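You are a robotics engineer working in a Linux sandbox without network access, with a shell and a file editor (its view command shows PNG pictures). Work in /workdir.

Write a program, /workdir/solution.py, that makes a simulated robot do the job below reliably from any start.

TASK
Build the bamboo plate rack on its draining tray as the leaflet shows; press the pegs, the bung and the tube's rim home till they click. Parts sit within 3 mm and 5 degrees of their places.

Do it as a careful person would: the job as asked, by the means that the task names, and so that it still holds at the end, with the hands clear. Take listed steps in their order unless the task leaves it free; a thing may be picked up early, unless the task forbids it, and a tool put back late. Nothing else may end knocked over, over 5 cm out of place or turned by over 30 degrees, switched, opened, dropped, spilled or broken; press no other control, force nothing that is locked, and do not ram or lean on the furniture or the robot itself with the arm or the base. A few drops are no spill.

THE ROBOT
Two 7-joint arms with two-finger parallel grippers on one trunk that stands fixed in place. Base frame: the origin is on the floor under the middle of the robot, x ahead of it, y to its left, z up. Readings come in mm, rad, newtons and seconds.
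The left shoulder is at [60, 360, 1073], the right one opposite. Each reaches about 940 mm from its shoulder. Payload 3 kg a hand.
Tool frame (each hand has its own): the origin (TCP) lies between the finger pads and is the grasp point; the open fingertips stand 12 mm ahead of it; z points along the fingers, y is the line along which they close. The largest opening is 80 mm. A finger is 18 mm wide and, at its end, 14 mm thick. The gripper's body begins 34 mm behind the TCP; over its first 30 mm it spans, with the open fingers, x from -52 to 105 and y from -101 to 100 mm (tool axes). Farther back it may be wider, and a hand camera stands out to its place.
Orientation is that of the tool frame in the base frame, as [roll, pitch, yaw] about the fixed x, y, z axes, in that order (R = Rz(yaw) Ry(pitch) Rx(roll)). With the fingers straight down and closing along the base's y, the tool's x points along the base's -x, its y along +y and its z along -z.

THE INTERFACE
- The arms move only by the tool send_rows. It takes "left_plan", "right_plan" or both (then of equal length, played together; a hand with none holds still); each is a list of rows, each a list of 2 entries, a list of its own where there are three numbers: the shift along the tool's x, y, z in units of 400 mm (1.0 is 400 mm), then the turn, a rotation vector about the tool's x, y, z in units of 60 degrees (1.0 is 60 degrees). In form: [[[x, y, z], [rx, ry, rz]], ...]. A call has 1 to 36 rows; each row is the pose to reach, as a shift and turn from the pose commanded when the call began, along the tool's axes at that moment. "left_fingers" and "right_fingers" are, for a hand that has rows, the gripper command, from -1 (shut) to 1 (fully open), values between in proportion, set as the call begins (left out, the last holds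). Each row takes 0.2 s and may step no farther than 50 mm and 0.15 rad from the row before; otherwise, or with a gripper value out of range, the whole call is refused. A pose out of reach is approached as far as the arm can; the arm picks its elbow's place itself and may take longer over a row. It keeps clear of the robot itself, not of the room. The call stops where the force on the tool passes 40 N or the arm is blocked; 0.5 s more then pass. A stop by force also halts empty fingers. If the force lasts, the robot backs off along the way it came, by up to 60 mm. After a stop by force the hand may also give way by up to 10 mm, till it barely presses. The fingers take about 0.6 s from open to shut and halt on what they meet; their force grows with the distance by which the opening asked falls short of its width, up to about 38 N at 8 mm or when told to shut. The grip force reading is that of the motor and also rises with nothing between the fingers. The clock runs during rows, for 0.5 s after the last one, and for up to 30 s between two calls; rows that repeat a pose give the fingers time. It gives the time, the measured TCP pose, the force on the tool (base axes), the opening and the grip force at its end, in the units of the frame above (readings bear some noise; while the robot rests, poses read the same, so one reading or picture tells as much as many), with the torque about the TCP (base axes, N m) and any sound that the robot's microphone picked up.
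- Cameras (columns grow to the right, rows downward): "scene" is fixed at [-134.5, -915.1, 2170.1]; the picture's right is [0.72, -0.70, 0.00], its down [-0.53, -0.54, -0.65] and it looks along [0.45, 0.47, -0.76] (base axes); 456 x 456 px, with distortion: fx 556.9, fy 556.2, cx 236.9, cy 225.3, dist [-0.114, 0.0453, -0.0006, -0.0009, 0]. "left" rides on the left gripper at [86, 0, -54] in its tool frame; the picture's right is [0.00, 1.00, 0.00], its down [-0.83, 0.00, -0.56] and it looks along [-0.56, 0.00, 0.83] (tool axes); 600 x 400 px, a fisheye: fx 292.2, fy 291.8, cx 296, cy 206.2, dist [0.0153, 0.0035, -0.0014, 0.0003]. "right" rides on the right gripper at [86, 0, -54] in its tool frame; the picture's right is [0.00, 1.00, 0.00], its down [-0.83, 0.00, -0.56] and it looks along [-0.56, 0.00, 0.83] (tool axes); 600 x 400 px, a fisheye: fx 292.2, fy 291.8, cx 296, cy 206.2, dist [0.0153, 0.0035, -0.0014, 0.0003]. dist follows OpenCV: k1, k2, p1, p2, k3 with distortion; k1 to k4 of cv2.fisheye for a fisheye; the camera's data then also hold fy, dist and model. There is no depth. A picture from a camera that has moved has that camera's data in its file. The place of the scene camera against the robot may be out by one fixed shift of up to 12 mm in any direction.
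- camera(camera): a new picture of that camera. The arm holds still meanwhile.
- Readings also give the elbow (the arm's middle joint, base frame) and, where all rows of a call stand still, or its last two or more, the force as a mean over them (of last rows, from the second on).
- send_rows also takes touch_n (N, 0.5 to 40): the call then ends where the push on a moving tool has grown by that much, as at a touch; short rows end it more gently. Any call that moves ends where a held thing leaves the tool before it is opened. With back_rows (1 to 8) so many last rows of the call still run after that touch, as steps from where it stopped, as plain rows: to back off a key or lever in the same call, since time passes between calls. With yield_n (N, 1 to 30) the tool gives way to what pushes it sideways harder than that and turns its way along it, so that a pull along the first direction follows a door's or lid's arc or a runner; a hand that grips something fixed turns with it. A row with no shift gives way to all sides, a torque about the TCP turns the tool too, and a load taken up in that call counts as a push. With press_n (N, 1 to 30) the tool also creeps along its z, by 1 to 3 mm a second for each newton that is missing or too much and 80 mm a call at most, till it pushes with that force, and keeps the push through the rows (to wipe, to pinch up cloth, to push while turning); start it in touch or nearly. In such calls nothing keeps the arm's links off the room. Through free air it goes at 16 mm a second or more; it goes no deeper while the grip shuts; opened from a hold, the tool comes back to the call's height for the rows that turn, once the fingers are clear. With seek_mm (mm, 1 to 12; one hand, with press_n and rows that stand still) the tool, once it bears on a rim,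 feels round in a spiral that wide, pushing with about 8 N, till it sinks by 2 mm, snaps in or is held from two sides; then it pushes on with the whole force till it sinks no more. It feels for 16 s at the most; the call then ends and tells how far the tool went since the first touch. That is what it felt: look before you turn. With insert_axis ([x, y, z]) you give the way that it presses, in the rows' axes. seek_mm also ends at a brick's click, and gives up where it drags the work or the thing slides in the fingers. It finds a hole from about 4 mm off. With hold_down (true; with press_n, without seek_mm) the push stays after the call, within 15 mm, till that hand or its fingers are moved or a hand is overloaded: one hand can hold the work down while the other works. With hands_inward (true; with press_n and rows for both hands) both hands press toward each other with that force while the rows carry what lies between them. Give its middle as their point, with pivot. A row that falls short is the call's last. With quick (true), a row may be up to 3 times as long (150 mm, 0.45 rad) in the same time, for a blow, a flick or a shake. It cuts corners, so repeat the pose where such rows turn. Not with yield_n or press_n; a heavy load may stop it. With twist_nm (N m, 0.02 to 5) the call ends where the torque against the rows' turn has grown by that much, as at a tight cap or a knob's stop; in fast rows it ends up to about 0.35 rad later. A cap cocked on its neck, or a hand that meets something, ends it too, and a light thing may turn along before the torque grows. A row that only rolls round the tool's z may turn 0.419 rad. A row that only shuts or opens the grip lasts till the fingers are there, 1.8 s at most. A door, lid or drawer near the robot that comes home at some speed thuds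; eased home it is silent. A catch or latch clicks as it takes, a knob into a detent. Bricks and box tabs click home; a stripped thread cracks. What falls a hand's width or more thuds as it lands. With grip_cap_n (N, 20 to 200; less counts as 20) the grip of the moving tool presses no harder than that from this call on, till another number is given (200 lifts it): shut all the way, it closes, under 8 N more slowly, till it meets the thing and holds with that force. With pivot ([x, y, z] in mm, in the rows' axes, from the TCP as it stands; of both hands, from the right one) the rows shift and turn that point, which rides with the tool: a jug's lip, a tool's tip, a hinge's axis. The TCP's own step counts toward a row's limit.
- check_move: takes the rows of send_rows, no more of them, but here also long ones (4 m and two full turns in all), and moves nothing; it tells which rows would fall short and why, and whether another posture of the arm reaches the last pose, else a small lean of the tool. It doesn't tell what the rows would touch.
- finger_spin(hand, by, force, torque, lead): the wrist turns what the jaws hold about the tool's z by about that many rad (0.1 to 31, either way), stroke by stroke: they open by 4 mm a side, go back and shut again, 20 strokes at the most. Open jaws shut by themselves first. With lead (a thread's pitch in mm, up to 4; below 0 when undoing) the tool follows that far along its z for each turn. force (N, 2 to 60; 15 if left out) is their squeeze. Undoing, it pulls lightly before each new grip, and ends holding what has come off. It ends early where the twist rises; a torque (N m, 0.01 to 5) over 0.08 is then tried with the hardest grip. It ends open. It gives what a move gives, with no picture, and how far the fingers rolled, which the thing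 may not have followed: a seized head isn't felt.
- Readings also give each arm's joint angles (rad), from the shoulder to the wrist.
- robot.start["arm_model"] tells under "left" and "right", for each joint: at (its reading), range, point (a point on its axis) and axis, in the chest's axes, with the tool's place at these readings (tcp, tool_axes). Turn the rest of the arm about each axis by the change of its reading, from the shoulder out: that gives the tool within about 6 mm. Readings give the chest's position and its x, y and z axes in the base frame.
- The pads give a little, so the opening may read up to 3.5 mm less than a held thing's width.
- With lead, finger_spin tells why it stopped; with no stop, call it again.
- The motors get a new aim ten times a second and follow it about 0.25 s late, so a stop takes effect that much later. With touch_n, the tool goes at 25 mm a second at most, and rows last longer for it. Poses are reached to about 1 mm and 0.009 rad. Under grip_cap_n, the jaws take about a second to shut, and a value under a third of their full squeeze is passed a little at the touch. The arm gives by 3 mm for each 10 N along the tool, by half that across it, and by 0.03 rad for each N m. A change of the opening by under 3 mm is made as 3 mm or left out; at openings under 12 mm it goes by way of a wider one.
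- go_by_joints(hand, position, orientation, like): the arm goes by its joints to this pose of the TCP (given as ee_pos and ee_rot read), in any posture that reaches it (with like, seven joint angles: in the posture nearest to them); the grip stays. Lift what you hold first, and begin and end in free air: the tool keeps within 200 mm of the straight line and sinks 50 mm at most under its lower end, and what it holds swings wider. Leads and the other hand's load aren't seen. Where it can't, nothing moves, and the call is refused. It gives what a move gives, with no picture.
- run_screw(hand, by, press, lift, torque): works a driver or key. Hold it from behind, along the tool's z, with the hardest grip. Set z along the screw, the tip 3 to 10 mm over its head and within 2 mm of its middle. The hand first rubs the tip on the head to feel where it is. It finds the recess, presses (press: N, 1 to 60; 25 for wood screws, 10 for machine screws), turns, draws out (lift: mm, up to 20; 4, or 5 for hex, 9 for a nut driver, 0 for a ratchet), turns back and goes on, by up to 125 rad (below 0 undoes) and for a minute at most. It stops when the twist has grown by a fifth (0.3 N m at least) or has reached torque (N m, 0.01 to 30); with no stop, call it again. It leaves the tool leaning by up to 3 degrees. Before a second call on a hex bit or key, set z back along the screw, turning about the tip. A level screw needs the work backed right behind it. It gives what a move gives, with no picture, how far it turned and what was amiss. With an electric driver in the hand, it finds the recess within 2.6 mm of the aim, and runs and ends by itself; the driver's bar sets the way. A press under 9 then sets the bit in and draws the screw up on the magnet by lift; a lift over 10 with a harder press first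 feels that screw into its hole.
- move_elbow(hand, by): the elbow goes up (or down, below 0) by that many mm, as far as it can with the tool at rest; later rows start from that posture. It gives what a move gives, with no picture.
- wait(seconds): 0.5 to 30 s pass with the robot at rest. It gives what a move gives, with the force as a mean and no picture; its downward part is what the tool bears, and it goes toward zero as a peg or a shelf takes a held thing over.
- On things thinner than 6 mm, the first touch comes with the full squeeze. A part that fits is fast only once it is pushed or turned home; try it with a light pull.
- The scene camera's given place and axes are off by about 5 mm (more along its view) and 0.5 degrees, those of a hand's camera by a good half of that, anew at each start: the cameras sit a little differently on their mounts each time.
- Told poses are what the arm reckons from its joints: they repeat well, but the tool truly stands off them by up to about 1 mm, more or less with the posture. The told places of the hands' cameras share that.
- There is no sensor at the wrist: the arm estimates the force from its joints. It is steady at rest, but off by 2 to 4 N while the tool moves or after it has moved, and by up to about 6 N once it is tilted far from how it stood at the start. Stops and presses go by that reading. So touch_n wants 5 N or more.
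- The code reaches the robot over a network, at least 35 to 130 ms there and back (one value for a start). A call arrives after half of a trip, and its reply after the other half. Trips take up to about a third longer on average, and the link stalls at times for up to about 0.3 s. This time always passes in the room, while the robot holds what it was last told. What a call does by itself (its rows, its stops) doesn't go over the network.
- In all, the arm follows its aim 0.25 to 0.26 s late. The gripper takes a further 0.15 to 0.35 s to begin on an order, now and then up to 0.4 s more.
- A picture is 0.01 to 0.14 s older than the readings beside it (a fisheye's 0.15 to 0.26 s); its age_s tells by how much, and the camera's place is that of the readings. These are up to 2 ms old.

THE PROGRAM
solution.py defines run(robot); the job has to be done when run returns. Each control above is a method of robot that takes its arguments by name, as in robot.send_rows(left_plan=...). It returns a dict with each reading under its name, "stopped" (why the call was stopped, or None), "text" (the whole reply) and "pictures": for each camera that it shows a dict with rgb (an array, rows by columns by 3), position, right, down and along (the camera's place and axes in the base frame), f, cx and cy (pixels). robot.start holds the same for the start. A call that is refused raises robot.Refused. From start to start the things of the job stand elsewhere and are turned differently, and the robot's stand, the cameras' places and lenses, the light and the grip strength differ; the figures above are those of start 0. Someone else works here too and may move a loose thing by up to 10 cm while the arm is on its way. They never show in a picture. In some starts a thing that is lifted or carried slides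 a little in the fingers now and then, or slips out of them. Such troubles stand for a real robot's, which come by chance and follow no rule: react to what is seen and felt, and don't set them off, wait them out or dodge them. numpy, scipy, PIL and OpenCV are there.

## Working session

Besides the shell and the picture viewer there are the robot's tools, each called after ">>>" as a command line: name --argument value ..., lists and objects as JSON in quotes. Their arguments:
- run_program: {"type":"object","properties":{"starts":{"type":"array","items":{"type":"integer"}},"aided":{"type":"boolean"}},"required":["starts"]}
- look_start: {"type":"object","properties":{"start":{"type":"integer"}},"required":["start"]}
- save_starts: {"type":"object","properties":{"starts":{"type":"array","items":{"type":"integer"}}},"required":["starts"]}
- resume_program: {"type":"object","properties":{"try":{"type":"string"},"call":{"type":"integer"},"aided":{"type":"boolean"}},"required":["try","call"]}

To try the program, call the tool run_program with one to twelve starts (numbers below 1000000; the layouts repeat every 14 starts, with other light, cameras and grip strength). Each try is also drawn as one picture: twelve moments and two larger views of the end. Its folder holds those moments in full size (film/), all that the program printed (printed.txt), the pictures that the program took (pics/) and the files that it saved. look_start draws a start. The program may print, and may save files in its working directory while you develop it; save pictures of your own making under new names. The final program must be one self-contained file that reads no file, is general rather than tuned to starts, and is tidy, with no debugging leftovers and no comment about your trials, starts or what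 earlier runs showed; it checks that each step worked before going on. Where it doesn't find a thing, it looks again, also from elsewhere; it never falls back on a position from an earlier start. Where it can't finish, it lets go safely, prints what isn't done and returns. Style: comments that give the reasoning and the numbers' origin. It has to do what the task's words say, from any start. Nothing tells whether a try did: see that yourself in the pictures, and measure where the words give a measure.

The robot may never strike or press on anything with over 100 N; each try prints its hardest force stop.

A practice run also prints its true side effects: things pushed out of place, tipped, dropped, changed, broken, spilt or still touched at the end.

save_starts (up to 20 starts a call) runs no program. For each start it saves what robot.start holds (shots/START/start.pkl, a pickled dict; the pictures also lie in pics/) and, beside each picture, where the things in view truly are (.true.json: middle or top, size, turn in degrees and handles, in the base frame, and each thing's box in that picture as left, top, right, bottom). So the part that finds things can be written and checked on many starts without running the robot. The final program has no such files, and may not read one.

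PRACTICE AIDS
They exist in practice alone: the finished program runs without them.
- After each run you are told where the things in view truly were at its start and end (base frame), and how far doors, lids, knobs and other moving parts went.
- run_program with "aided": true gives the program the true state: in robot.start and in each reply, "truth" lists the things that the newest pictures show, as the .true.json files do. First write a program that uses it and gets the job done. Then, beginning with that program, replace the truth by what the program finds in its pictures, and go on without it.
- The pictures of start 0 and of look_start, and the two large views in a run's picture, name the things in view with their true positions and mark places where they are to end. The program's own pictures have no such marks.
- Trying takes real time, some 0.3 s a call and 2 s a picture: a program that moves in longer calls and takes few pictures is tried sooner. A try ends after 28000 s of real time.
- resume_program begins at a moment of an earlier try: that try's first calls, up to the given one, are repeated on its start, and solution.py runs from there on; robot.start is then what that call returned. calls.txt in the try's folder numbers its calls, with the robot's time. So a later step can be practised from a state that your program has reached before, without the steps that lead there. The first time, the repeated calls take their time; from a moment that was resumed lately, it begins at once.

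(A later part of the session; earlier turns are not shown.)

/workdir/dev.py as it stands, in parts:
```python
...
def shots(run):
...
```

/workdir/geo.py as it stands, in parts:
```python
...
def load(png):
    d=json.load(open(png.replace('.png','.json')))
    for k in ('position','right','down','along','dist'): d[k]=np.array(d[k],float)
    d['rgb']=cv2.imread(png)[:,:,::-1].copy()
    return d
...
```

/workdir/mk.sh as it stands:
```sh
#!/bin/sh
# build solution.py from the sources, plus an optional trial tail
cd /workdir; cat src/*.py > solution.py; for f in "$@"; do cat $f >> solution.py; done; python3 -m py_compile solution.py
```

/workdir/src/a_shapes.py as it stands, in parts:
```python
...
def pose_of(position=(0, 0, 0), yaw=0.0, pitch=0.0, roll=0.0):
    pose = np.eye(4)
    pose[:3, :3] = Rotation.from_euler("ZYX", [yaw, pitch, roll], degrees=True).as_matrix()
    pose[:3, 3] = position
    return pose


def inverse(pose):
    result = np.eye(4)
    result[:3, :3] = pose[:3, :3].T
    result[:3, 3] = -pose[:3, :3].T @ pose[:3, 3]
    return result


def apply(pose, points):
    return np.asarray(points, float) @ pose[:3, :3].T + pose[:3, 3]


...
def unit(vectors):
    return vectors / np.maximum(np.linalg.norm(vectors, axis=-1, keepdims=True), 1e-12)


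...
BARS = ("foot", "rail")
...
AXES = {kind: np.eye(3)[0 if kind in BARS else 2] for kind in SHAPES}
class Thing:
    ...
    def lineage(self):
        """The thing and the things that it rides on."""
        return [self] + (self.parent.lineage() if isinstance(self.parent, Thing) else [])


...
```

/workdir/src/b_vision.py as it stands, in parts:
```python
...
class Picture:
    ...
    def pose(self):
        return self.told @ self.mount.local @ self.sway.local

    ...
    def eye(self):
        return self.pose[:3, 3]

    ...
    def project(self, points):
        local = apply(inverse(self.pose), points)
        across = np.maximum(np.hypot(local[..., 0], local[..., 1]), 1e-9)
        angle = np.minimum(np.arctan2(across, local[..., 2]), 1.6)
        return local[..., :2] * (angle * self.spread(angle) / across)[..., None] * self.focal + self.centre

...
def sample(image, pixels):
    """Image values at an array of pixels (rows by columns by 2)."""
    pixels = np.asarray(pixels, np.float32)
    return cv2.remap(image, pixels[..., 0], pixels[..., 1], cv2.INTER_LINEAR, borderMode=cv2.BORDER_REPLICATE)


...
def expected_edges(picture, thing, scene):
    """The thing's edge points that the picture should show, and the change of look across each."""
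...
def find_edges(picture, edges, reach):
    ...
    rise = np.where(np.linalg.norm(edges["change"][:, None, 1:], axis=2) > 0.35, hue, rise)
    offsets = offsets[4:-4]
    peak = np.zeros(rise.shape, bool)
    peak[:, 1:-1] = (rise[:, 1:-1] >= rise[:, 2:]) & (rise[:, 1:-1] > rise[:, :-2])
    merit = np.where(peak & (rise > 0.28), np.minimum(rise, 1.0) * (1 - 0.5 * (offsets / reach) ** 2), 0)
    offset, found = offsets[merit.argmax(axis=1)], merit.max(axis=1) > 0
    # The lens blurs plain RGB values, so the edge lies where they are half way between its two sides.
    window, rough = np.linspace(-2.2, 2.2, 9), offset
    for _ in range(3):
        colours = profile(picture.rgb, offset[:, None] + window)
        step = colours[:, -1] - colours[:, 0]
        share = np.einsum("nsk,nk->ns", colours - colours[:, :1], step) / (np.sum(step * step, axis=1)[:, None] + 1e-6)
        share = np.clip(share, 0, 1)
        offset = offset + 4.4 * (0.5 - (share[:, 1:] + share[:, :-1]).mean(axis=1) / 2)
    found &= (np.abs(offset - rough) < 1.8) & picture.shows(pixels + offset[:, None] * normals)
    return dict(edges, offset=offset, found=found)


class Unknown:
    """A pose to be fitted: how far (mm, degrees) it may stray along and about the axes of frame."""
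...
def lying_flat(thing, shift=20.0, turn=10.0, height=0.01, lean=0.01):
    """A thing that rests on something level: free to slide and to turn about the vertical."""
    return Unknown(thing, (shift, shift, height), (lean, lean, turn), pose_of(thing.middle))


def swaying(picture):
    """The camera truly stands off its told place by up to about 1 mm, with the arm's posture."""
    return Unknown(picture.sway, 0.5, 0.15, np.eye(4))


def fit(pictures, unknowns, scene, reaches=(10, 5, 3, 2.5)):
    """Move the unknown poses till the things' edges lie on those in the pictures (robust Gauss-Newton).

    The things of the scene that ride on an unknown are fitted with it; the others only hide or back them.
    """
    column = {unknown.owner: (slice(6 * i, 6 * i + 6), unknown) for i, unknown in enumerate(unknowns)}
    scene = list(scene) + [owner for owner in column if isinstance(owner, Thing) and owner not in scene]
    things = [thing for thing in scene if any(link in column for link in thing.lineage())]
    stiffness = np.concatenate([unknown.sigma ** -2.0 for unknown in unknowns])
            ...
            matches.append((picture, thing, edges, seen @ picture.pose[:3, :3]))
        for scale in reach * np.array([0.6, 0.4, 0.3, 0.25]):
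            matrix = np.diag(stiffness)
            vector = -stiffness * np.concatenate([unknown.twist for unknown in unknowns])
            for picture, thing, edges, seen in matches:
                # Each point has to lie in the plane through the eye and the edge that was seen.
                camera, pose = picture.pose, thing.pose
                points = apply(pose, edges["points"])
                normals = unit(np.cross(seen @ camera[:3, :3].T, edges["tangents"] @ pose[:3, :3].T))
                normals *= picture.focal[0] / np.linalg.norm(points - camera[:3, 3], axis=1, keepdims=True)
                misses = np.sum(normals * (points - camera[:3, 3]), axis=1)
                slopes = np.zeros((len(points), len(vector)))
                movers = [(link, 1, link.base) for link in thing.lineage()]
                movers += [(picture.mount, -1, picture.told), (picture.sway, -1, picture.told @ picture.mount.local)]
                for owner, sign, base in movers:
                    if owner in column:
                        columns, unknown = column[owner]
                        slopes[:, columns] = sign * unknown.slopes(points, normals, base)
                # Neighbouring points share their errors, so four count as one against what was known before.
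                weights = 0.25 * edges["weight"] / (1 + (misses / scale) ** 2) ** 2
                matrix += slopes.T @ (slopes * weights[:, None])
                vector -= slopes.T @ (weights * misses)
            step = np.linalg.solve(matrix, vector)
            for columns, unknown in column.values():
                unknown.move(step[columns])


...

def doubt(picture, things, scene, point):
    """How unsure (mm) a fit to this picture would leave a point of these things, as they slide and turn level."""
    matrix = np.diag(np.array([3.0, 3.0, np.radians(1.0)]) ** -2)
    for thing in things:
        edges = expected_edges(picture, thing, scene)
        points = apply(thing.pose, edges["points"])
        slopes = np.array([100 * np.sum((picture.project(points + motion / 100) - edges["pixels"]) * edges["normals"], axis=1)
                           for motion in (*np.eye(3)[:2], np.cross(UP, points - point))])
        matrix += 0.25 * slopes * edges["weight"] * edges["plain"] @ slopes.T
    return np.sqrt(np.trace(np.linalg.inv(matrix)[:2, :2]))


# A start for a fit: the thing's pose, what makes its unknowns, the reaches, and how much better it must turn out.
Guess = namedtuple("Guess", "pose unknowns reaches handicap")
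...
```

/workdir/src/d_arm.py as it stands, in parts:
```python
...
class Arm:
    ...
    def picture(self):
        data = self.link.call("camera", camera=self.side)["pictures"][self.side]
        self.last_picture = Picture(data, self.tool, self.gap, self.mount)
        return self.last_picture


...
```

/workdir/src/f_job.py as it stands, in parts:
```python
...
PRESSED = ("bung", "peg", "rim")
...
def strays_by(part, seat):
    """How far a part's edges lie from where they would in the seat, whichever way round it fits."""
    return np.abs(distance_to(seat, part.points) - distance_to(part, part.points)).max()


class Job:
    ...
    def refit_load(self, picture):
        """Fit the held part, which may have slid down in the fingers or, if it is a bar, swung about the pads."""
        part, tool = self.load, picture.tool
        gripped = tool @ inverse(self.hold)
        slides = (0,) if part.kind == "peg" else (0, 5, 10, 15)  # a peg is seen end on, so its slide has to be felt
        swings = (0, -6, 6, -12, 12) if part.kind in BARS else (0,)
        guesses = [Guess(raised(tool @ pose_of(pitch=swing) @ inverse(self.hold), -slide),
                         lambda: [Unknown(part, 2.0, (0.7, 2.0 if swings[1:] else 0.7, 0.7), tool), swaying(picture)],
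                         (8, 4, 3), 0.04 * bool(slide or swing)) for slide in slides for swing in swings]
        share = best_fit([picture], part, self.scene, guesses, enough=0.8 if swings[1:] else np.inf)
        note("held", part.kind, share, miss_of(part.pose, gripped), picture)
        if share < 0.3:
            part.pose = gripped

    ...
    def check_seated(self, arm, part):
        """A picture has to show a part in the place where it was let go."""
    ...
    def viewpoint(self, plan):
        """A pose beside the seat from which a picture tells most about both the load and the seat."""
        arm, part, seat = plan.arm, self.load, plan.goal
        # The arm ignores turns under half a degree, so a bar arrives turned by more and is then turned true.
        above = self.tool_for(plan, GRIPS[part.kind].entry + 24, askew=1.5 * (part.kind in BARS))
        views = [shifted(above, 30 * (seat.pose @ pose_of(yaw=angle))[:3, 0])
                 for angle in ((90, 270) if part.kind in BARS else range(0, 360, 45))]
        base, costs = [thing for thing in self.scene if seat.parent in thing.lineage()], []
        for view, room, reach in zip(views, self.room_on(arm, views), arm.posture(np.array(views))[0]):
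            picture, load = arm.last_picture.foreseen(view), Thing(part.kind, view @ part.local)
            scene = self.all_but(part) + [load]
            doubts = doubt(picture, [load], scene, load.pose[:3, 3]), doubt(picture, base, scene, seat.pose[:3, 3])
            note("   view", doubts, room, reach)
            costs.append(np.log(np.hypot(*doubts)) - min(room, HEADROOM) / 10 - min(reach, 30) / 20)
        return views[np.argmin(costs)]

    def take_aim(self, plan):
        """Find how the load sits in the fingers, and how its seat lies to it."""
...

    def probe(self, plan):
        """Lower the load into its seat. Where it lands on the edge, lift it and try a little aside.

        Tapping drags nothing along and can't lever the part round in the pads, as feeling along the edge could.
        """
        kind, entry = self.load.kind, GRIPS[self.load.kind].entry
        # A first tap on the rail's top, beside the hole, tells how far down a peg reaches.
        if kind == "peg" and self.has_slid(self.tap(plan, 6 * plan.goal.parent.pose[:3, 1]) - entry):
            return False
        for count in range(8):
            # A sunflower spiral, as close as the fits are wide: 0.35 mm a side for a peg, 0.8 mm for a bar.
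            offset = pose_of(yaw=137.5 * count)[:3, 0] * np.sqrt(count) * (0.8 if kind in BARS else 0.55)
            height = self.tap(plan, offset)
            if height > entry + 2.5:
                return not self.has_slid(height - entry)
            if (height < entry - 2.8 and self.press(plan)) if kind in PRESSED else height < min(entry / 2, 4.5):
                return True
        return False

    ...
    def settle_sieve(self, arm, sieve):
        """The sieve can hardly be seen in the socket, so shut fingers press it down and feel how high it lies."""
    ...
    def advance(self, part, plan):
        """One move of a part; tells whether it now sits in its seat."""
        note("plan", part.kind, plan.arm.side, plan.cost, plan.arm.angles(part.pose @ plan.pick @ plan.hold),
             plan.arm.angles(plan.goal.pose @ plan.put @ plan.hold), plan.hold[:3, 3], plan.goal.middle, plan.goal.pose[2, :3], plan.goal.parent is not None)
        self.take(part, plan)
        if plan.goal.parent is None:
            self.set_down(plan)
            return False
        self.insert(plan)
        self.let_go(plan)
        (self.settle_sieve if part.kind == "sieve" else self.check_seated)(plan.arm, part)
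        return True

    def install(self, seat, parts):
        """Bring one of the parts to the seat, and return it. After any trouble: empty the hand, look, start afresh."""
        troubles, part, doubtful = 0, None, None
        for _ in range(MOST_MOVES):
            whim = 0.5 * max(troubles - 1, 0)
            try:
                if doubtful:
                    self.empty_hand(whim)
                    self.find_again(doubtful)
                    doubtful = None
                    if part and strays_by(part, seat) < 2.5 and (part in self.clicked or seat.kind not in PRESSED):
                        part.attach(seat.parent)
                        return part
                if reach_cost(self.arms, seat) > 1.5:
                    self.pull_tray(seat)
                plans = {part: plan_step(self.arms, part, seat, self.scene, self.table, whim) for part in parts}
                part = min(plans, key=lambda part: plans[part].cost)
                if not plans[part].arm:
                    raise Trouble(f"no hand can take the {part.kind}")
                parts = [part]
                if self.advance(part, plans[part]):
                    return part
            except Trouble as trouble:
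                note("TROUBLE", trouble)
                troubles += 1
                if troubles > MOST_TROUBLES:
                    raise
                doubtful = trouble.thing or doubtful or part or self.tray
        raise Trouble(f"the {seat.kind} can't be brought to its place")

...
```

View /workdir/tmp/a.png

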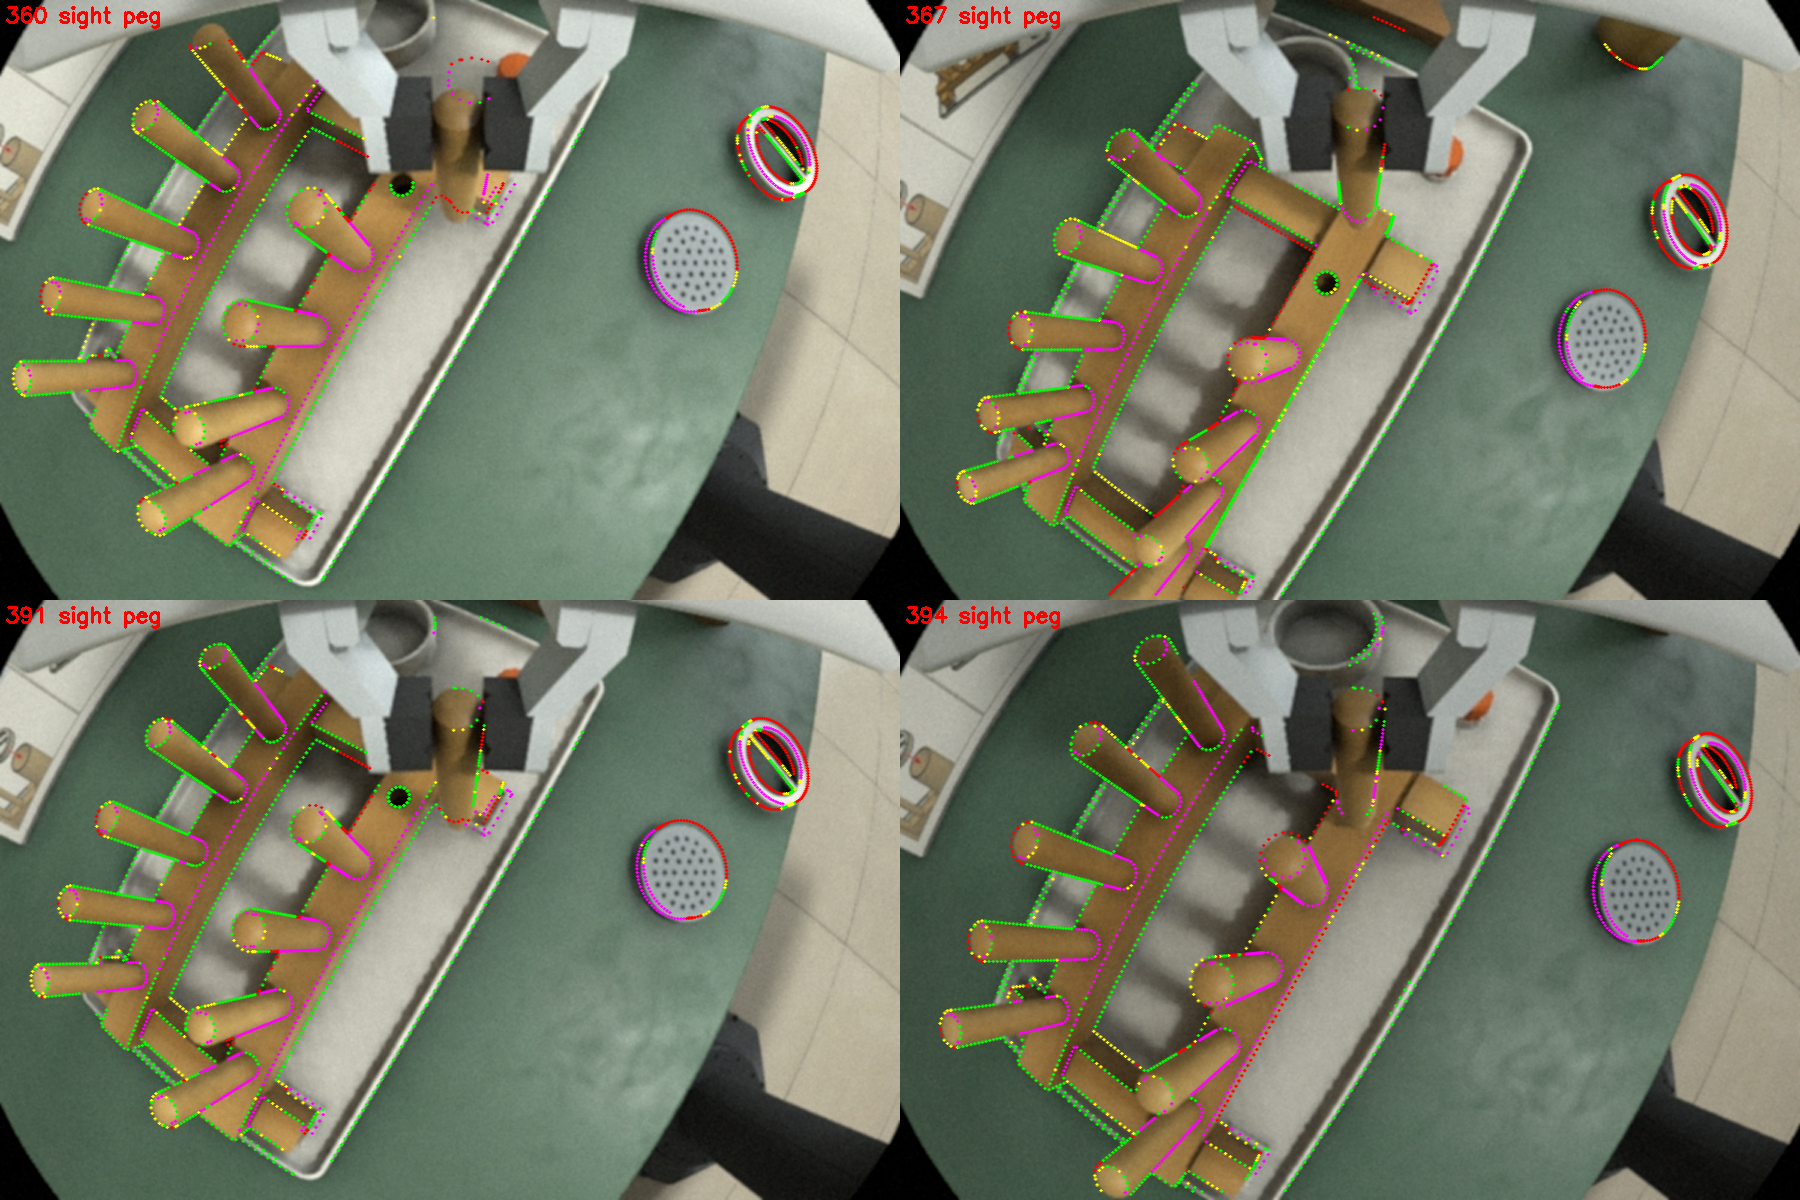

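```bash
cd /workdir && cat > tmp/t_fing.py <<'EOF'
from dev import *
def cross(prof,i0,i1):
    # position of the steepest change between i0 and i1
    g=np.abs(np.diff(prof))[i0:i1]; k=g.argmax(); w=g[max(k-2,0):k+3]; return i0+0.5+np.sum(w*np.arange(max(k-2,0),max(k-2,0)+len(w)))/w.sum()
for run in sys.argv[1:]:
    print(run)
    for p in shots(run):
        if p.what=='held':
            t=[t for t in p.scene if t.held][0]
            gap=[s for s in pickle.load(open(glob.glob(f'/workdir/runs/{run}/shots.pkl')[0],'rb')) if s['number']==p.number][0]['gap']
            ys=np.arange(-60,60,0.1)
            pts=np.c_[np.full(len(ys),9.0),ys,np.full(len(ys),6.0)]
            prof=np.mean([sample(p.rgb,p.project(apply(p.tool,pts+(0,0,dz)))[None])[0].mean(axis=1) for dz in (-2,0,2)],axis=0)
            out=[]
            for s in (-1,1):
                c=int((s*(gap/2+8)+60)*10); out.append(-60+cross(prof,c-35,c+35)/10)
            loc=inverse(p.tool)@t.pose; ax=loc[:3,:3]@AXES[t.kind]; o=apply(loc,t.shape.middle); q=o-ax*(o@ax)
            print(p.number,p.name.split('_')[-1][0],t.kind,'gap %.1f pads centre %.2f width-gap %.2f | fit y %.2f'%(gap,np.mean(out),out[1]-out[0]-gap,q[1]))
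EOF
./py tmp/t_fing.py 026_start2 026_start9
```

```text
026_start2
37 r bung gap 19.7 pads centre -0.99 width-gap 18.39 | fit y -0.87
56 l foot gap 19.4 pads centre 0.84 width-gap 18.58 | fit y 0.69
92 l foot gap 19.4 pads centre 1.21 width-gap 18.52 | fit y 1.13
107 l rail gap 21.8 pads centre -0.15 width-gap 18.01 | fit y -0.03
122 l rail gap 21.8 pads centre -0.72 width-gap 17.99 | fit y -0.52
139 r peg gap 12.0 pads centre -0.37 width-gap 19.00 | fit y -0.37
158 r peg gap 12.0 pads centre -0.59 width-gap 19.29 | fit y -0.32
177 r peg gap 12.2 pads centre -0.70 width-gap 19.08 | fit y -0.68
195 r peg gap 12.2 pads centre -0.80 width-gap 18.10 | fit y -0.22
214 r peg gap 12.2 pads centre 1.88 width-gap 18.87 | fit y 1.68
222 r peg gap 12.2 pads centre 1.91 width-gap 18.91 | fit y 1.83
251 r peg gap 12.2 pads centre -0.95 width-gap 18.40 | fit y -0.69
259 r peg gap 12.2 pads centre -0.95 width-gap 18.58 | fit y -0.80
283 r peg gap 12.2 pads centre -1.20 width-gap 18.49 | fit y -1.05
302 r peg gap 11.8 pads centre 1.10 width-gap 17.89 | fit y 0.84
321 r peg gap 12.0 pads centre 1.24 width-gap 17.80 | fit y 0.98
340 r peg gap 12.0 pads centre 2.16 width-gap 18.43 | fit y 2.00
360 r peg gap 11.8 pads centre 2.22 width-gap 18.32 | fit y -0.38
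367 r peg gap 11.8 pads centre 2.26 width-gap 18.25 | fit y 1.50
391 r peg gap 11.8 pads centre 2.36 width-gap 18.05 | fit y 2.29
420 r sieve gap 52.2 pads centre 0.45 width-gap 16.41 | fit y 0.29
439 r tube gap 52.6 pads centre 2.86 width-gap 17.01 | fit y 2.50
455 r rim gap 58.6 pads centre 2.22 width-gap 18.34 | fit y 2.44
026_start9
39 r bung gap 19.7 pads centre -0.70 width-gap 18.65 | fit y -0.77
62 l foot gap 19.4 pads centre 1.01 width-gap 18.88 | fit y 1.04
77 l foot gap 19.2 pads centre -1.44 width-gap 18.76 | fit y -1.29
91 l rail gap 21.6 pads centre -0.05 width-gap 18.38 | fit y -0.07
123 l rail gap 21.6 pads centre 0.40 width-gap 18.48 | fit y 0.36
138 r peg gap 12.0 pads centre 2.06 width-gap 18.40 | fit y 1.75
157 r peg gap 12.0 pads centre 0.21 width-gap 17.91 | fit y 0.30
176 r peg gap 12.0 pads centre 0.15 width-gap 18.00 | fit y 0.11
195 r peg gap 12.0 pads centre 0.05 width-gap 18.02 | fit y -0.13
214 r peg gap 12.0 pads centre 0.35 width-gap 18.19 | fit y 0.40
233 r peg gap 12.2 pads centre -0.91 width-gap 18.69 | fit y -0.83
280 r peg gap 12.0 pads centre 0.29 width-gap 18.28 | fit y 0.19
300 r peg gap 12.0 pads centre -0.11 width-gap 18.09 | fit y -0.16
318 r peg gap 12.0 pads centre 0.05 width-gap 18.00 | fit y -0.15
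336 r peg gap 12.2 pads centre 0.45 width-gap 18.00 | fit y 0.25
356 r sieve gap 52.3 pads centre 1.61 width-gap 19.44 | fit y 1.58
376 r tube gap 52.8 pads centre -0.70 width-gap 17.70 | fit y -0.71
394 r rim gap 57.8 pads centre 1.38 width-gap 19.86 | fit y 1.33
402 r rim gap 57.8 pads centre 1.41 width-gap 19.91 | fit y 1.52
```

```bash
cd /workdir && python3 - <<'EOF'
p='src/b_vision.py'; s=open(p).read()
old=s[s.index("def doubt("):s.index("# A start for a fit:")]
new='''def doubt(picture, unknown, scene, point):
    """How unsure (mm) a fit to this picture would leave the level place of a point that rides on an unknown."""
    owner, matrix = unknown.owner, np.diag(unknown.sigma ** -2.0)
    for thing in (thing for thing in scene if owner in thing.lineage()):
        edges = expected_edges(picture, thing, scene)
        points = apply(thing.pose, edges["points"])
        normals = edge_planes(picture, points, points - picture.eye, edges["tangents"] @ thing.pose[:3, :3].T)
        slopes = unknown.slopes(points, normals, owner.base)
        matrix += slopes.T @ (slopes * (SHARED * edges["weight"] * edges["plain"])[:, None])
    level = unknown.slopes(np.array([point, point]), np.eye(3)[:2], owner.base)
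    return np.sqrt(np.trace(level @ np.linalg.solve(matrix, level.T)))


'''
s=s.replace(old,new)
s=s.replace('''def fit(pictures, unknowns''','''SHARED = 0.25  # neighbouring edge points share their errors, so four count as one


def edge_planes(picture, points, rays, tangents):
    """Normals of the planes through the eye and each edge, scaled so that a height over the plane comes out in pixels."""
    return unit(np.cross(rays, tangents)) * picture.focal[0] / np.linalg.norm(points - picture.eye, axis=1, keepdims=True)


def fit(pictures, unknowns''')
s=s.replace('''                normals = unit(np.cross(seen @ camera[:3, :3].T, edges["tangents"] @ pose[:3, :3].T))
                normals *= picture.focal[0] / np.linalg.norm(points - camera[:3, 3], axis=1, keepdims=True)
''','''                normals = edge_planes(picture, points, seen @ camera[:3, :3].T, edges["tangents"] @ pose[:3, :3].T)
''')
s=s.replace('''                # Neighbouring points share their errors, so four count as one against what was known before.
                weights = 0.25 * edges''','''                weights = SHARED * edges''')
s=s.replace('''def swaying(picture):''','''def pinched(thing, tool):
    """A held thing: the fingers close up to 3 mm off their middle, and it turns most easily about the pads."""
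    return Unknown(thing, 2.0, (0.7, 2.0 if thing.kind in BARS else 1.0, 0.7), tool)


def swaying(picture):''')
open(p,'w').write(s)
p='src/f_job.py'; s=open(p).read()
s=s.replace('''        slides = (0,) if part.kind == "peg" else (0, 5, 10, 15)  # a peg is seen end on, so its slide has to be felt
''','''        slides = (0,) if part.kind in ("peg", "bung") else (0, 5, 10, 15)  # these two show too little of a slide
''')
s=s.replace('''                         lambda: [Unknown(part, 2.0, (0.7, 2.0 if swings[1:] else 0.7, 0.7), tool), swaying(picture)],
                         (8, 4, 3), 0.04 * bool(slide or swing)) for slide in slides for swing in swings]''','''                         lambda: [pinched(part, tool), swaying(picture)], (8, 4, 3), 0.04 * bool(slide or swing))
                   for slide in slides for swing in swings]''')
s=s.replace('''        base, costs = [thing for thing in self.scene if seat.parent in thing.lineage()], []
''','''        costs = []
''')
s=s.replace('''            doubts = doubt(picture, [load], scene, load.pose[:3, 3]), doubt(picture, base, scene, seat.pose[:3, 3])
''','''            doubts = (doubt(picture, pinched(load, view), scene, load.pose[:3, 3]),
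                      doubt(picture, lying_flat(seat.parent, 3, 1), scene, seat.pose[:3, 3]))
''')
s=s.replace("def probe(self, plan):","def probe(self, plan, taps):")
s=s.replace('''        for count in range(8):
            # A sunflower spiral, as close as the fits are wide: 0.35 mm a side for a peg, 0.8 mm for a bar.
            offset = pose_of(yaw=137.5 * count)[:3, 0] * np.sqrt(count) * (0.8 if kind in BARS else 0.55)
''','''        for count in range(taps):
            # A sunflower spiral, as close as the seats are wide: they take a part that is up to 0.8 mm off.
            offset = pose_of(yaw=137.5 * count)[:3, 0] * np.sqrt(count) * 0.75
''')
s=s.replace('''        for _ in range(3):
            self.take_aim(plan)
            if self.probe(plan):''','''        for taps in (6, 10, 16, 24):
            self.take_aim(plan)
            if self.probe(plan, taps):''')
s=s.replace('''        (self.settle_sieve if part.kind == "sieve" else self.check_seated)(plan.arm, part)
''','''        if part.kind == "sieve":
            self.settle_sieve(plan.arm, part)
        elif part.kind not in PRESSED:  # for those the click and the depth have told
            self.check_seated(plan.arm, part)
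''')
s=s.replace('''if part and strays_by(part, seat) < 2.5 and (part in self.clicked or seat.kind not in PRESSED):''','''if part and part.kind not in PRESSED and strays_by(part, seat) < 2.5:''')
open(p,'w').write(s)
EOF
./mk.sh tmp/log.py
```

```text
(no output)
```

>>> run_program --starts '[0,5,6,7,10,11]'

```text
start 0: the program ran to its end; ended at 924 s after 448 calls; force stops 0; side effects: none; picture: runs/027_start0/film.png
truly, at the start (base frame, mm): draining tray middle [781.0, -101.0, 751.0], turned -109.0 degrees; rack foot middle [652.0, 159.0, 752.0], turned -179.0 degrees; rack rail middle [743.0, 415.0, 751.0], turned 12.0 degrees; rack foot middle [771.0, 211.0, 752.0], turned 169.0 degrees; rack rail middle [684.0, 320.0, 751.0], turned -165.0 degrees; drain sieve middle [923.0, -425.0, 744.0], turned 175.0 degrees; chopstick tube middle [851.0, -526.0, 792.0], turned 49.0 degrees; rack peg middle [651.0, -349.0, 784.0], turned -82.0 degrees; rack peg middle [694.0, -343.0, 784.0], turned -82.0 degrees; rack peg middle [738.0, -336.0, 784.0], turned -82.0 degrees; rack peg middle [781.0, -330.0, 784.0], turned -82.0 degrees; rack peg middle [825.0, -323.0, 784.0], turned -82.0 degrees; rack peg middle [657.0, -393.0, 784.0], turned -82.0 degrees; rack peg middle [701.0, -386.0, 784.0], turned -82.0 degrees; rack peg middle [744.0, -380.0, 784.0], turned -82.0 degrees; rack peg middle [788.0, -373.0, 784.0], turned -82.0 degrees
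truly, at the end (base frame, mm): draining tray middle [782.0, -101.0, 751.0], turned -109.0 degrees; rack foot middle [824.0, 26.0, 756.0], turned 161.0 degrees; rack rail middle [757.0, -53.0, 765.0], turned -109.0 degrees; rack foot middle [763.0, -156.0, 756.0], turned 161.0 degrees; rack rail middle [830.0, -77.0, 765.0], turned -108.0 degrees; drain sieve middle [775.0, -227.0, 748.0], turned 62.0 degrees; chopstick tube middle [777.0, -228.0, 805.0], turned 45.0 degrees; rack peg middle [852.0, -9.0, 804.0], turned -35.0 degrees; rack peg middle [841.0, -43.0, 804.0], turned -48.0 degrees; rack peg middle [830.0, -77.0, 804.0], turned -63.0 degrees; rack peg middle [746.0, -87.0, 804.0], turned -78.0 degrees; rack peg middle [734.0, -121.0, 804.0], turned -81.0 degrees; rack peg middle [780.0, 15.0, 804.0], turned -79.0 degrees; rack peg middle [769.0, -19.0, 804.0], turned -78.0 degrees; rack peg middle [757.0, -53.0, 804.0], turned -78.0 degrees; rack peg middle [818.0, -112.0, 804.0], turned -79.0 degrees
DONE

start 5: the program ran to its end; ended at 1375 s after 666 calls; force stops 0; side effects: none; picture: runs/027_start5/film.png
truly, at the start (base frame, mm): draining tray middle [701.0, 44.0, 751.0], turned -97.0 degrees; rack foot middle [713.0, 278.0, 752.0], turned 1.0 degrees; rack rail middle [898.0, 141.0, 751.0], turned 104.0 degrees; rack foot middle [829.0, 367.0, 752.0], turned 19.0 degrees; rack rail middle [671.0, 472.0, 751.0], turned 68.0 degrees; drain sieve middle [564.0, -224.0, 744.0], turned 99.0 degrees; chopstick tube middle [744.0, -371.0, 792.0], turned 99.0 degrees; rack peg middle [664.0, -192.0, 784.0], turned -96.0 degrees; rack peg middle [707.0, -196.0, 784.0], turned -96.0 degrees; rack peg middle [751.0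, -201.0, 784.0], turned -96.0 degrees; rack peg middle [795.0, -205.0, 784.0], turned -96.0 degrees; rack peg middle [839.0, -210.0, 784.0], turned -96.0 degrees; rack peg middle [659.0, -236.0, 784.0], turned -96.0 degrees; rack peg middle [703.0, -240.0, 784.0], turned -96.0 degrees; rack peg middle [747.0, -245.0, 784.0], turned -96.0 degrees; rack peg middle [791.0, -249.0, 784.0], turned -96.0 degrees
truly, at the end (base frame, mm): draining tray middle [701.0, 43.0, 751.0], turned -97.0 degrees; rack foot middle [717.0, 175.0, 756.0], turned -7.0 degrees; rack rail middle [667.0, 84.0, 765.0], turned -97.0 degrees; rack foot middle [693.0, -16.0, 756.0], turned -7.0 degrees; rack rail middle [743.0, 75.0, 765.0], turned 83.0 degrees; chopstick tube middle [720.0, -82.0, 805.0], turned 94.0 degrees; rack peg middle [734.0, 4.0, 804.0], turned -67.0 degrees; rack peg middle [738.0, 40.0, 804.0], turned -97.0 degrees; rack peg middle [743.0, 75.0, 804.0], turned -52.0 degrees; rack peg middle [747.0, 111.0, 804.0], turned -52.0 degrees; rack peg middle [751.0, 147.0, 804.0], turned -67.0 degrees; rack peg middle [676.0, 155.0, 804.0], turned 53.0 degrees; rack peg middle [671.0, 120.0, 804.0], turned -112.0 degrees; rack peg middle [667.0, 84.0, 804.0], turned -82.0 degrees; rack peg middle [663.0, 48.0, 804.0], turned -82.0 degrees; rack peg middle [658.0, 12.0, 804.0], turned -97.0 degrees
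DONE

start 6: the program ran to its end; ended at 1000 s after 449 calls; force stops 0; side effects: none; picture: runs/027_start6/film.png
truly, at the start (base frame, mm): draining tray middle [717.0, 95.0, 751.0], turned 15.0 degrees; rack foot middle [692.0, 317.0, 752.0], turned -13.0 degrees; rack rail middle [704.0, 440.0, 751.0], turned -4.0 degrees; rack foot middle [891.0, 282.0, 752.0], turned 21.0 degrees; rack rail middle [790.0, 563.0, 751.0], turned 30.0 degrees; drain sieve middle [742.0, -355.0, 744.0], turned 59.0 degrees; chopstick tube middle [579.0, -156.0, 792.0], turned 121.0 degrees; rack peg middle [681.0, -88.0, 784.0], turned -92.0 degrees; rack peg middle [725.0, -89.0, 784.0], turned -92.0 degrees; rack peg middle [769.0, -90.0, 784.0], turned -92.0 degrees; rack peg middle [813.0, -92.0, 784.0], turned -92.0 degrees; rack peg middle [857.0, -93.0, 784.0], turned -92.0 degrees; rack peg middle [680.0, -132.0, 784.0], turned -92.0 degrees; rack peg middle [724.0, -133.0, 784.0], turned -92.0 degrees; rack peg middle [768.0, -134.0, 784.0], turned -92.0 degrees; rack peg middle [812.0, -136.0, 784.0], turned -92.0 degrees
truly, at the end (base frame, mm): draining tray middle [717.0, 101.0, 751.0], turned 16.0 degrees; rack foot middle [587.0, 65.0, 756.0], turned -74.0 degrees; rack rail middle [689.0, 54.0, 765.0], turned 16.0 degrees; rack foot middle [772.0, 117.0, 756.0], turned -74.0 degrees; rack rail middle [669.0, 127.0, 765.0], turned 16.0 degrees; chopstick tube middle [825.0, 166.0, 805.0], turned 121.0 degrees; rack peg middle [600.0, 108.0, 804.0], turned -89.0 degrees; rack peg middle [655.0, 44.0, 804.0], turned -89.0 degrees; rack peg middle [690.0, 54.0, 804.0], turned -89.0 degrees; rack peg middle [704.0, 137.0, 804.0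], turned -74.0 degrees; rack peg middle [739.0, 147.0, 804.0], turned -74.0 degrees; rack peg middle [620.0, 34.0, 804.0], turned -44.0 degrees; rack peg middle [670.0, 128.0, 804.0], turned -89.0 degrees; rack peg middle [724.0, 64.0, 804.0], turned -89.0 degrees; rack peg middle [759.0, 74.0, 804.0], turned -89.0 degrees; tube rim middle [825.0, 166.0, 856.0], turned 14.0 degrees
DONE

start 7: the program ran to its end; ended at 1630 s after 805 calls; force stops 0; side effects: none; picture: runs/027_start7/film.png
truly, at the start (base frame, mm): draining tray middle [788.0, -101.0, 751.0], turned -80.0 degrees; rack foot middle [735.0, 116.0, 752.0], turned 1.0 degrees; rack rail middle [760.0, 245.0, 751.0], turned 0.0 degrees; rack foot middle [669.0, 165.0, 752.0], turned -177.0 degrees; rack rail middle [781.0, 371.0, 751.0], turned 30.0 degrees; drain sieve middle [631.0, -367.0, 744.0], turned 140.0 degrees; chopstick tube middle [576.0, -459.0, 792.0], turned -38.0 degrees; rack peg middle [735.0, -370.0, 784.0], turned -81.0 degrees; rack peg middle [778.0, -363.0, 784.0], turned -81.0 degrees; rack peg middle [822.0, -356.0, 784.0], turned -81.0 degrees; rack peg middle [865.0, -349.0, 784.0], turned -81.0 degrees; rack peg middle [908.0, -342.0, 784.0], turned -81.0 degrees; rack peg middle [742.0, -413.0, 784.0], turned -81.0 degrees; rack peg middle [785.0, -406.0, 784.0], turned -81.0 degrees; rack peg middle [829.0, -399.0, 784.0], turned -81.0 degrees; rack peg middle [872.0, -392.0, 784.0], turned -81.0 degrees
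truly, at the end (base frame, mm): draining tray middle [785.0, -100.0, 751.0], turned -78.0 degrees; rack foot middle [757.0, 31.0, 756.0], turned 12.0 degrees; rack rail middle [814.0, -55.0, 765.0], turned 102.0 degrees; rack foot middle [797.0, -157.0, 756.0], turned -168.0 degrees; rack rail middle [740.0, -72.0, 765.0], turned 102.0 degrees; drain sieve middle [844.0, -212.0, 748.0], turned 153.0 degrees; chopstick tube middle [844.0, -212.0, 805.0], turned -40.0 degrees; rack peg middle [829.0, -126.0, 804.0], turned -48.0 degrees; rack peg middle [821.0, -91.0, 804.0], turned -78.0 degrees; rack peg middle [814.0, -55.0, 804.0], turned -108.0 degrees; rack peg middle [807.0, -20.0, 804.0], turned -48.0 degrees; rack peg middle [799.0, 15.0, 804.0], turned -78.0 degrees; rack peg middle [755.0, -142.0, 804.0], turned -79.0 degrees; rack peg middle [748.0, -107.0, 804.0], turned -78.0 degrees; rack peg middle [740.0, -71.0, 804.0], turned -93.0 degrees; rack peg middle [733.0, -36.0, 804.0], turned 72.0 degrees
DONE

start 10: the program ran to its end; ended at 1185 s after 573 calls; force stops 0; side effects: none; picture: runs/027_start10/film.png
truly, at the start (base frame, mm): draining tray middle [788.0, 2.0, 751.0], turned -78.0 degrees; rack foot middle [774.0, 240.0, 752.0], turned 3.0 degrees; rack rail middle [690.0, 491.0, 751.0], turned -17.0 degrees; rack foot middle [615.0, 227.0, 752.0], turned -80.0 degrees; rack rail middle [820.0, 343.0, 751.0], turned 170.0 degrees; drain sieve middle [603.0, -461.0, 744.0], turned 57.0 degrees; chopstick tube middle [844.0, -416.0, 792.0], turned -60.0 degrees; rack peg middle [636.0, -227.0, 784.0], turned -92.0 degrees; rack peg middle [680.0, -228.0, 784.0], turned -92.0 degrees; rack peg middle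 [724.0, -230.0, 784.0], turned -92.0 degrees; rack peg middle [768.0, -231.0, 784.0], turned -92.0 degrees; rack peg middle [812.0, -232.0, 784.0], turned -92.0 degrees; rack peg middle [635.0, -271.0, 784.0], turned -92.0 degrees; rack peg middle [679.0, -272.0, 784.0], turned -92.0 degrees; rack peg middle [723.0, -274.0, 784.0], turned -92.0 degrees; rack peg middle [767.0, -275.0, 784.0], turned -92.0 degrees
truly, at the end (base frame, mm): draining tray middle [789.0, 1.0, 751.0], turned -77.0 degrees; rack foot middle [759.0, 131.0, 756.0], turned 13.0 degrees; rack rail middle [817.0, 46.0, 765.0], turned -77.0 degrees; rack foot middle [802.0, -56.0, 756.0], turned -167.0 degrees; rack rail middle [743.0, 28.0, 765.0], turned 103.0 degrees; drain sieve middle [850.0, -111.0, 748.0], turned 55.0 degrees; chopstick tube middle [844.0, -416.0, 792.0], turned -60.0 degrees; rack peg middle [801.0, 116.0, 804.0], turned -62.0 degrees; rack peg middle [809.0, 81.0, 804.0], turned -32.0 degrees; rack peg middle [817.0, 46.0, 804.0], turned -2.0 degrees; rack peg middle [825.0, 11.0, 804.0], turned -2.0 degrees; rack peg middle [834.0, -23.0, 804.0], turned -16.0 degrees; rack peg middle [759.0, -42.0, 804.0], turned -92.0 degrees; rack peg middle [751.0, -6.0, 804.0], turned -92.0 degrees; rack peg middle [743.0, 29.0, 804.0], turned -92.0 degrees; rack peg middle [735.0, 64.0, 804.0], turned -122.0 degrees
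Not finished: no hand can take the sieve

start 11: the program ran to its end; ended at 886 s after 416 calls; force stops 0; side effects: rack bung is still touched; picture: runs/027_start11/film.png
truly, at the start (base frame, mm): draining tray middle [766.0, -76.0, 751.0], turned 174.0 degrees; rack foot middle [650.0, 157.0, 752.0], turned 53.0 degrees; rack rail middle [841.0, 336.0, 751.0], turned -177.0 degrees; rack foot middle [809.0, 220.0, 752.0], turned -33.0 degrees; rack rail middle [674.0, 420.0, 751.0], turned 15.0 degrees; drain sieve middle [684.0, -437.0, 744.0], turned 36.0 degrees; chopstick tube middle [771.0, -439.0, 792.0], turned -71.0 degrees; rack peg middle [610.0, -285.0, 784.0], turned -74.0 degrees; rack peg middle [652.0, -273.0, 784.0], turned -74.0 degrees; rack peg middle [694.0, -261.0, 784.0], turned -74.0 degrees; rack peg middle [737.0, -249.0, 784.0], turned -74.0 degrees; rack peg middle [779.0, -237.0, 784.0], turned -74.0 degrees; rack peg middle [622.0, -328.0, 784.0], turned -74.0 degrees; rack peg middle [664.0, -316.0, 784.0], turned -74.0 degrees; rack peg middle [706.0, -303.0, 784.0], turned -74.0 degrees; rack peg middle [749.0, -291.0, 784.0], turned -74.0 degrees
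truly, at the end (base frame, mm): draining tray middle [797.0, -84.0, 751.0], turned 175.0 degrees; rack foot middle [650.0, 157.0, 752.0], turned 53.0 degrees; rack rail middle [841.0, 336.0, 751.0], turned -177.0 degrees; rack foot middle [809.0, 220.0, 752.0], turned -33.0 degrees; rack rail middle [674.0, 420.0, 751.0], turned 15.0 degrees; drain sieve middle [684.0, -437.0, 744.0], turned 36.0 degrees; chopstick tube middle [771.0, -439.0, 792.0], turned -71.0 degrees; rack peg middle [610.0, -285.0, 784.0], turned -74.0 degrees; rack peg middle [652.0, -273.0, 784.0], turned -74.0 degrees; rack peg middle [694.0, -261.0, 784.0], turned -74.0 degrees; rack peg middle [737.0, -249.0, 784.0], turned -74.0 degrees; rack peg middle [779.0, -237.0, 784.0], turned -74.0 degrees; rack peg middle [622.0, -328.0, 784.0], turned -74.0 degrees; rack peg middle [664.0, -316.0, 784.0], turned -74.0 degrees; rack peg middle [706.0, -303.0, 784.0], turned -74.0 degrees; rack peg middle [749.0, -291.0, 784.0], turned -74.0 degrees
Not finished: the arm fell short of its way
```

```bash
cd /workdir; ./st 027 | sed 's/{[^}]*pic/{pic/g'
```

```text
027_start0 buR 2.5 !24 | foL 0.9 (1.1 0.84) | foL 6.7 0.7 (1.0 0.98) | raL>rest down-0.29 | raR 6.4 2.6 (5.7 0.88) <the rail does not sit right> {pic116} | raR 2.0 (0.6 0.99) | raL <the rail slipped out of the fingers> {pic147} | raL 5.8 5.7 0.2 (1.1 0.83) | peR 11.6 4.8 !15 | peR 12.0 4.5 !15 | peR 12.1 6.2 !15 | peR 11.8 5.8 !15 | peR 11.8 4.8 !15 | peR 12.0 10.2 11.3 4.9 !15 | peR 11.7 5.0 !15 | peR 11.8 5.2 !15 | peR 11.9 10.4 4.5 !15 | peR 11.7 6.4 !15 | siR <the sieve slipped out of the fingers> {pic372} <no hand can take the sieve> {pic381} | siR <the sieve slipped out of the fingers> {pic396} | siR SLID-15.01 0.8 poke-0.10 | tuR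 0.8 (1.2 0.54) | riR 1.2 !15
027_start10 buR 2.1 !24 | foL 4.8 1.1 (1.5 0.89) | foL 0.5 (0.5 0.91) | raL 8.5 8.6 8.2 8.0 7.9 5.0 8.2 7.5 7.9 8.4 8.4 1.4 (1.2 0.98) | raL 0.3 (0.5 0.92) | peL 12.0 4.3 !15 | peR 12.0 5.1 !15 | peR 12.1 5.7 !15 | peR 11.7 5.3 !15 | peR 12.4 4.7 !15 | peR 12.0 -0.5 | peL 11.9 7.3 !24 | peR 11.8 5.3 !15 | peR 11.8 5.2 !15 | peR 12.4 4.2 !15 | peR 11.9 4.7 !15 | siR SLID-5.2 -2.0 poke12.47 <the sieve does not lie at the bottom of the socket> {pic364} {pic390} <the sieve is nowhere to be seen> {pic399} {pic425} | siR>rest <the sieve is not where it was> {pic436} {pic462} | siR>rest <the fingers did not close on what they should> {pic477} {pic503} <the sieve is nowhere to be seen> {pic512} {pic538} <the sieve is nowhere to be seen> {pic547} {pic573} <no hand can take the sieve>
027_start11 buR 2.2 7.6 6.3 5.9 7.5 5.9 5.2 5.3 1.4 7.2 7.3 6.0 7.2 7.8 5.6 7.5 1.1 7.4 7.8 6.0 7.6 6.5 7.4 7.8 1.2 7.6 8.1 7.6 7.8 7.8 7.7 8.2 1.4 7.7 8.0 5.6 7.4 5.6 7.6 7.9 5.9 7.7 7.9 6.7 8.0 6.4 7.6 8.0 1.3 7.7 7.8 7.8 7.8 7.8 8.0 8.0 <the bung does not go in> down-0.20 {pic204} | buL>rest down0.17 | buR>rest down-6.05 | buL 9.3 9.3 9.7 9.2 9.3 9.3 9.3 9.4 9.3 9.4 9.2 9.3 9.4 9.3 9.3 9.3 9.5 9.1 9.1 9.3 9.1 9.3 9.3 9.2 9.4 9.2 9.3 9.1 9.3 9.3 9.3 9.3 9.3 9.3 9.3 9.2 9.3 9.1 9.2 9.3 9.2 9.3 9.3 9.1 9.2 9.1 9.2 9.1 9.1 9.2 9.2 9.2 9.3 9.1 9.2 9.3 <the bung does not go in> down-0.31 {pic394} | buL>rest down-0.55 | buL>rest <the arm fell short of its way> <the arm fell short of its way> <the arm fell short of its way> <the arm fell short of its way> <the arm fell short of its way>
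027_start5 buL 2.8 !24 | foL 0.6 (0.9 0.88) | foL 0.4 (1.2 0.94) | raL 0.4 (1.1 0.84) | raL <the rail slipped out of the fingers> {pic107} | raL <something is in the way of the fingers> {pic124} | raL <something is in the way of the fingers> {pic141} | raL <something is in the way of the fingers> {pic158} | raL <something is in the way of the fingers> {pic175} | raL 0.7 (0.6 0.94) | peL 11.8 -0.5 | peL 11.6 10.1 6.1 !15 | peR 11.9 5.1 !15 | peR 11.8 6.0 !15 | peR 12.0 4.4 !15 | peR 11.9 10.0 10.6 11.3 10.3 11.6 11.4 11.6 5.1 !15 | peR 21.6 9.8 11.8 11.9 12.0 12.0 12.2 11.8 11.9 12.1 11.9 12.0 11.6 12.0 12.0 11.9 12.0 11.7 11.8 12.2 12.2 11.9 12.1 12.2 12.0 12.0 11.6 12.0 11.8 11.8 11.7 11.7 11.6 11.6 11.8 11.5 11.6 11.7 11.5 11.7 11.6 11.7 11.8 11.6 11.6 11.8 11.5 11.5 11.6 11.7 11.6 11.6 11.7 11.8 <the peg does not go in> down-0.23 {pic478} | peR>rest down-0.73 | peR>rest down0.67 | peR 11.8 5.0 !15 | peR 11.8 5.2 !15 | peR 12.1 5.2 !15 | peR 11.8 4.9 !15 | peR 11.3 10.5 10.0 5.0 !15 | siR 0.8 poke0.60 | tuR 0.5 (0.7 0.89) | riR>rest down0.23 | riR 1.9 !24
027_start6 buR>rest down-0.27 | buL 3.0 !24 | foL 0.7 (1.3 0.90) | foL 1.6 (1.1 0.80) | raL 1.6 (1.7 0.83) | raL 4.8 3.4 (0.7 0.86) | peL 12.0 -0.6 | peL 11.7 4.5 !15 | peR 11.9 10.5 10.4 11.6 4.9 !15 | peR 12.2 4.5 !15 | peR 11.8 10.2 4.6 !15 | peR 11.9 4.9 !15 | peL 11.7 -0.5 | peL 12.0 10.7 5.3 !15 | peR 12.2 11.3 11.5 4.6 !15 | peR 12.1 4.9 !15 | peR 12.2 5.6 !15 | peR 11.8 5.1 !15 | siR>rest down-0.49 | siL 0.3 poke0.93 | tuL 0.5 (1.3 0.57) | riR>rest down1.53 | riL 1.7 !24
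027_start7 buR 8.5 7.3 8.0 8.0 3.0 !34 | foL 0.1 (1.4 0.89) | foR 6.1 0.5 (0.9 0.88) | raL 12.3 12.2 6.2 12.6 11.8 9.1 12.0 12.5 12.2 12.3 12.7 12.3 12.3 12.0 12.1 11.7 11.9 11.9 12.6 12.2 12.3 11.8 12.9 12.6 12.4 12.5 12.1 12.0 12.2 11.8 11.9 12.4 11.7 11.7 11.5 11.4 11.4 11.4 11.3 6.2 11.9 11.7 9.1 11.5 11.5 11.2 11.4 5.7 11.7 11.9 9.2 11.9 11.2 11.4 11.9 9.1 <the rail does not go in> down-0.81 {pic238} | raL 11.1 11.3 11.8 11.8 11.6 6.9 11.4 10.9 11.2 11.6 11.7 11.7 11.5 11.1 11.1 11.8 12.1 11.5 11.8 11.2 12.2 11.3 11.6 11.7 11.2 11.7 10.8 11.2 12.3 11.0 11.8 6.9 11.1 11.1 11.5 11.2 11.7 11.6 11.5 11.5 11.5 11.3 9.7 11.9 11.9 10.8 11.3 11.7 11.9 10.8 10.8 11.9 11.1 11.3 11.8 10.1 <the rail does not go in> down-0.59 {pic388} | raR 4.0 (0.9 0.93) | raL 0.2 (0.7 0.89) | peR 12.2 -0.7 | peR 11.7 4.6 !15 | peR 12.0 5.6 !15 | peR 11.9 11.4 11.6 11.4 5.5 !15 | peR 12.1 10.2 10.6 11.7 10.8 11.4 10.8 11.7 10.3 10.2 11.2 11.3 11.3 10.4 9.8 11.4 11.1 11.2 11.2 6.3 !15 | peR 12.0 7.5 !15 | peR 12.0 10.4 10.5 11.5 10.7 11.4 11.6 11.5 10.7 10.5 11.5 10.7 11.4 11.5 10.5 11.5 10.9 11.4 11.5 -0.7 | peR 12.1 4.6 !15 | peR 12.3 6.1 !15 | peR 12.1 9.9 10.6 5.2 !15 | peR 11.8 5.1 !15 | peR 11.9 4.9 !15 | siR 1.7 0.5 poke1.20 | tuR 0.5 (1.0 0.48) | riR 6.9 1.8 !24
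```

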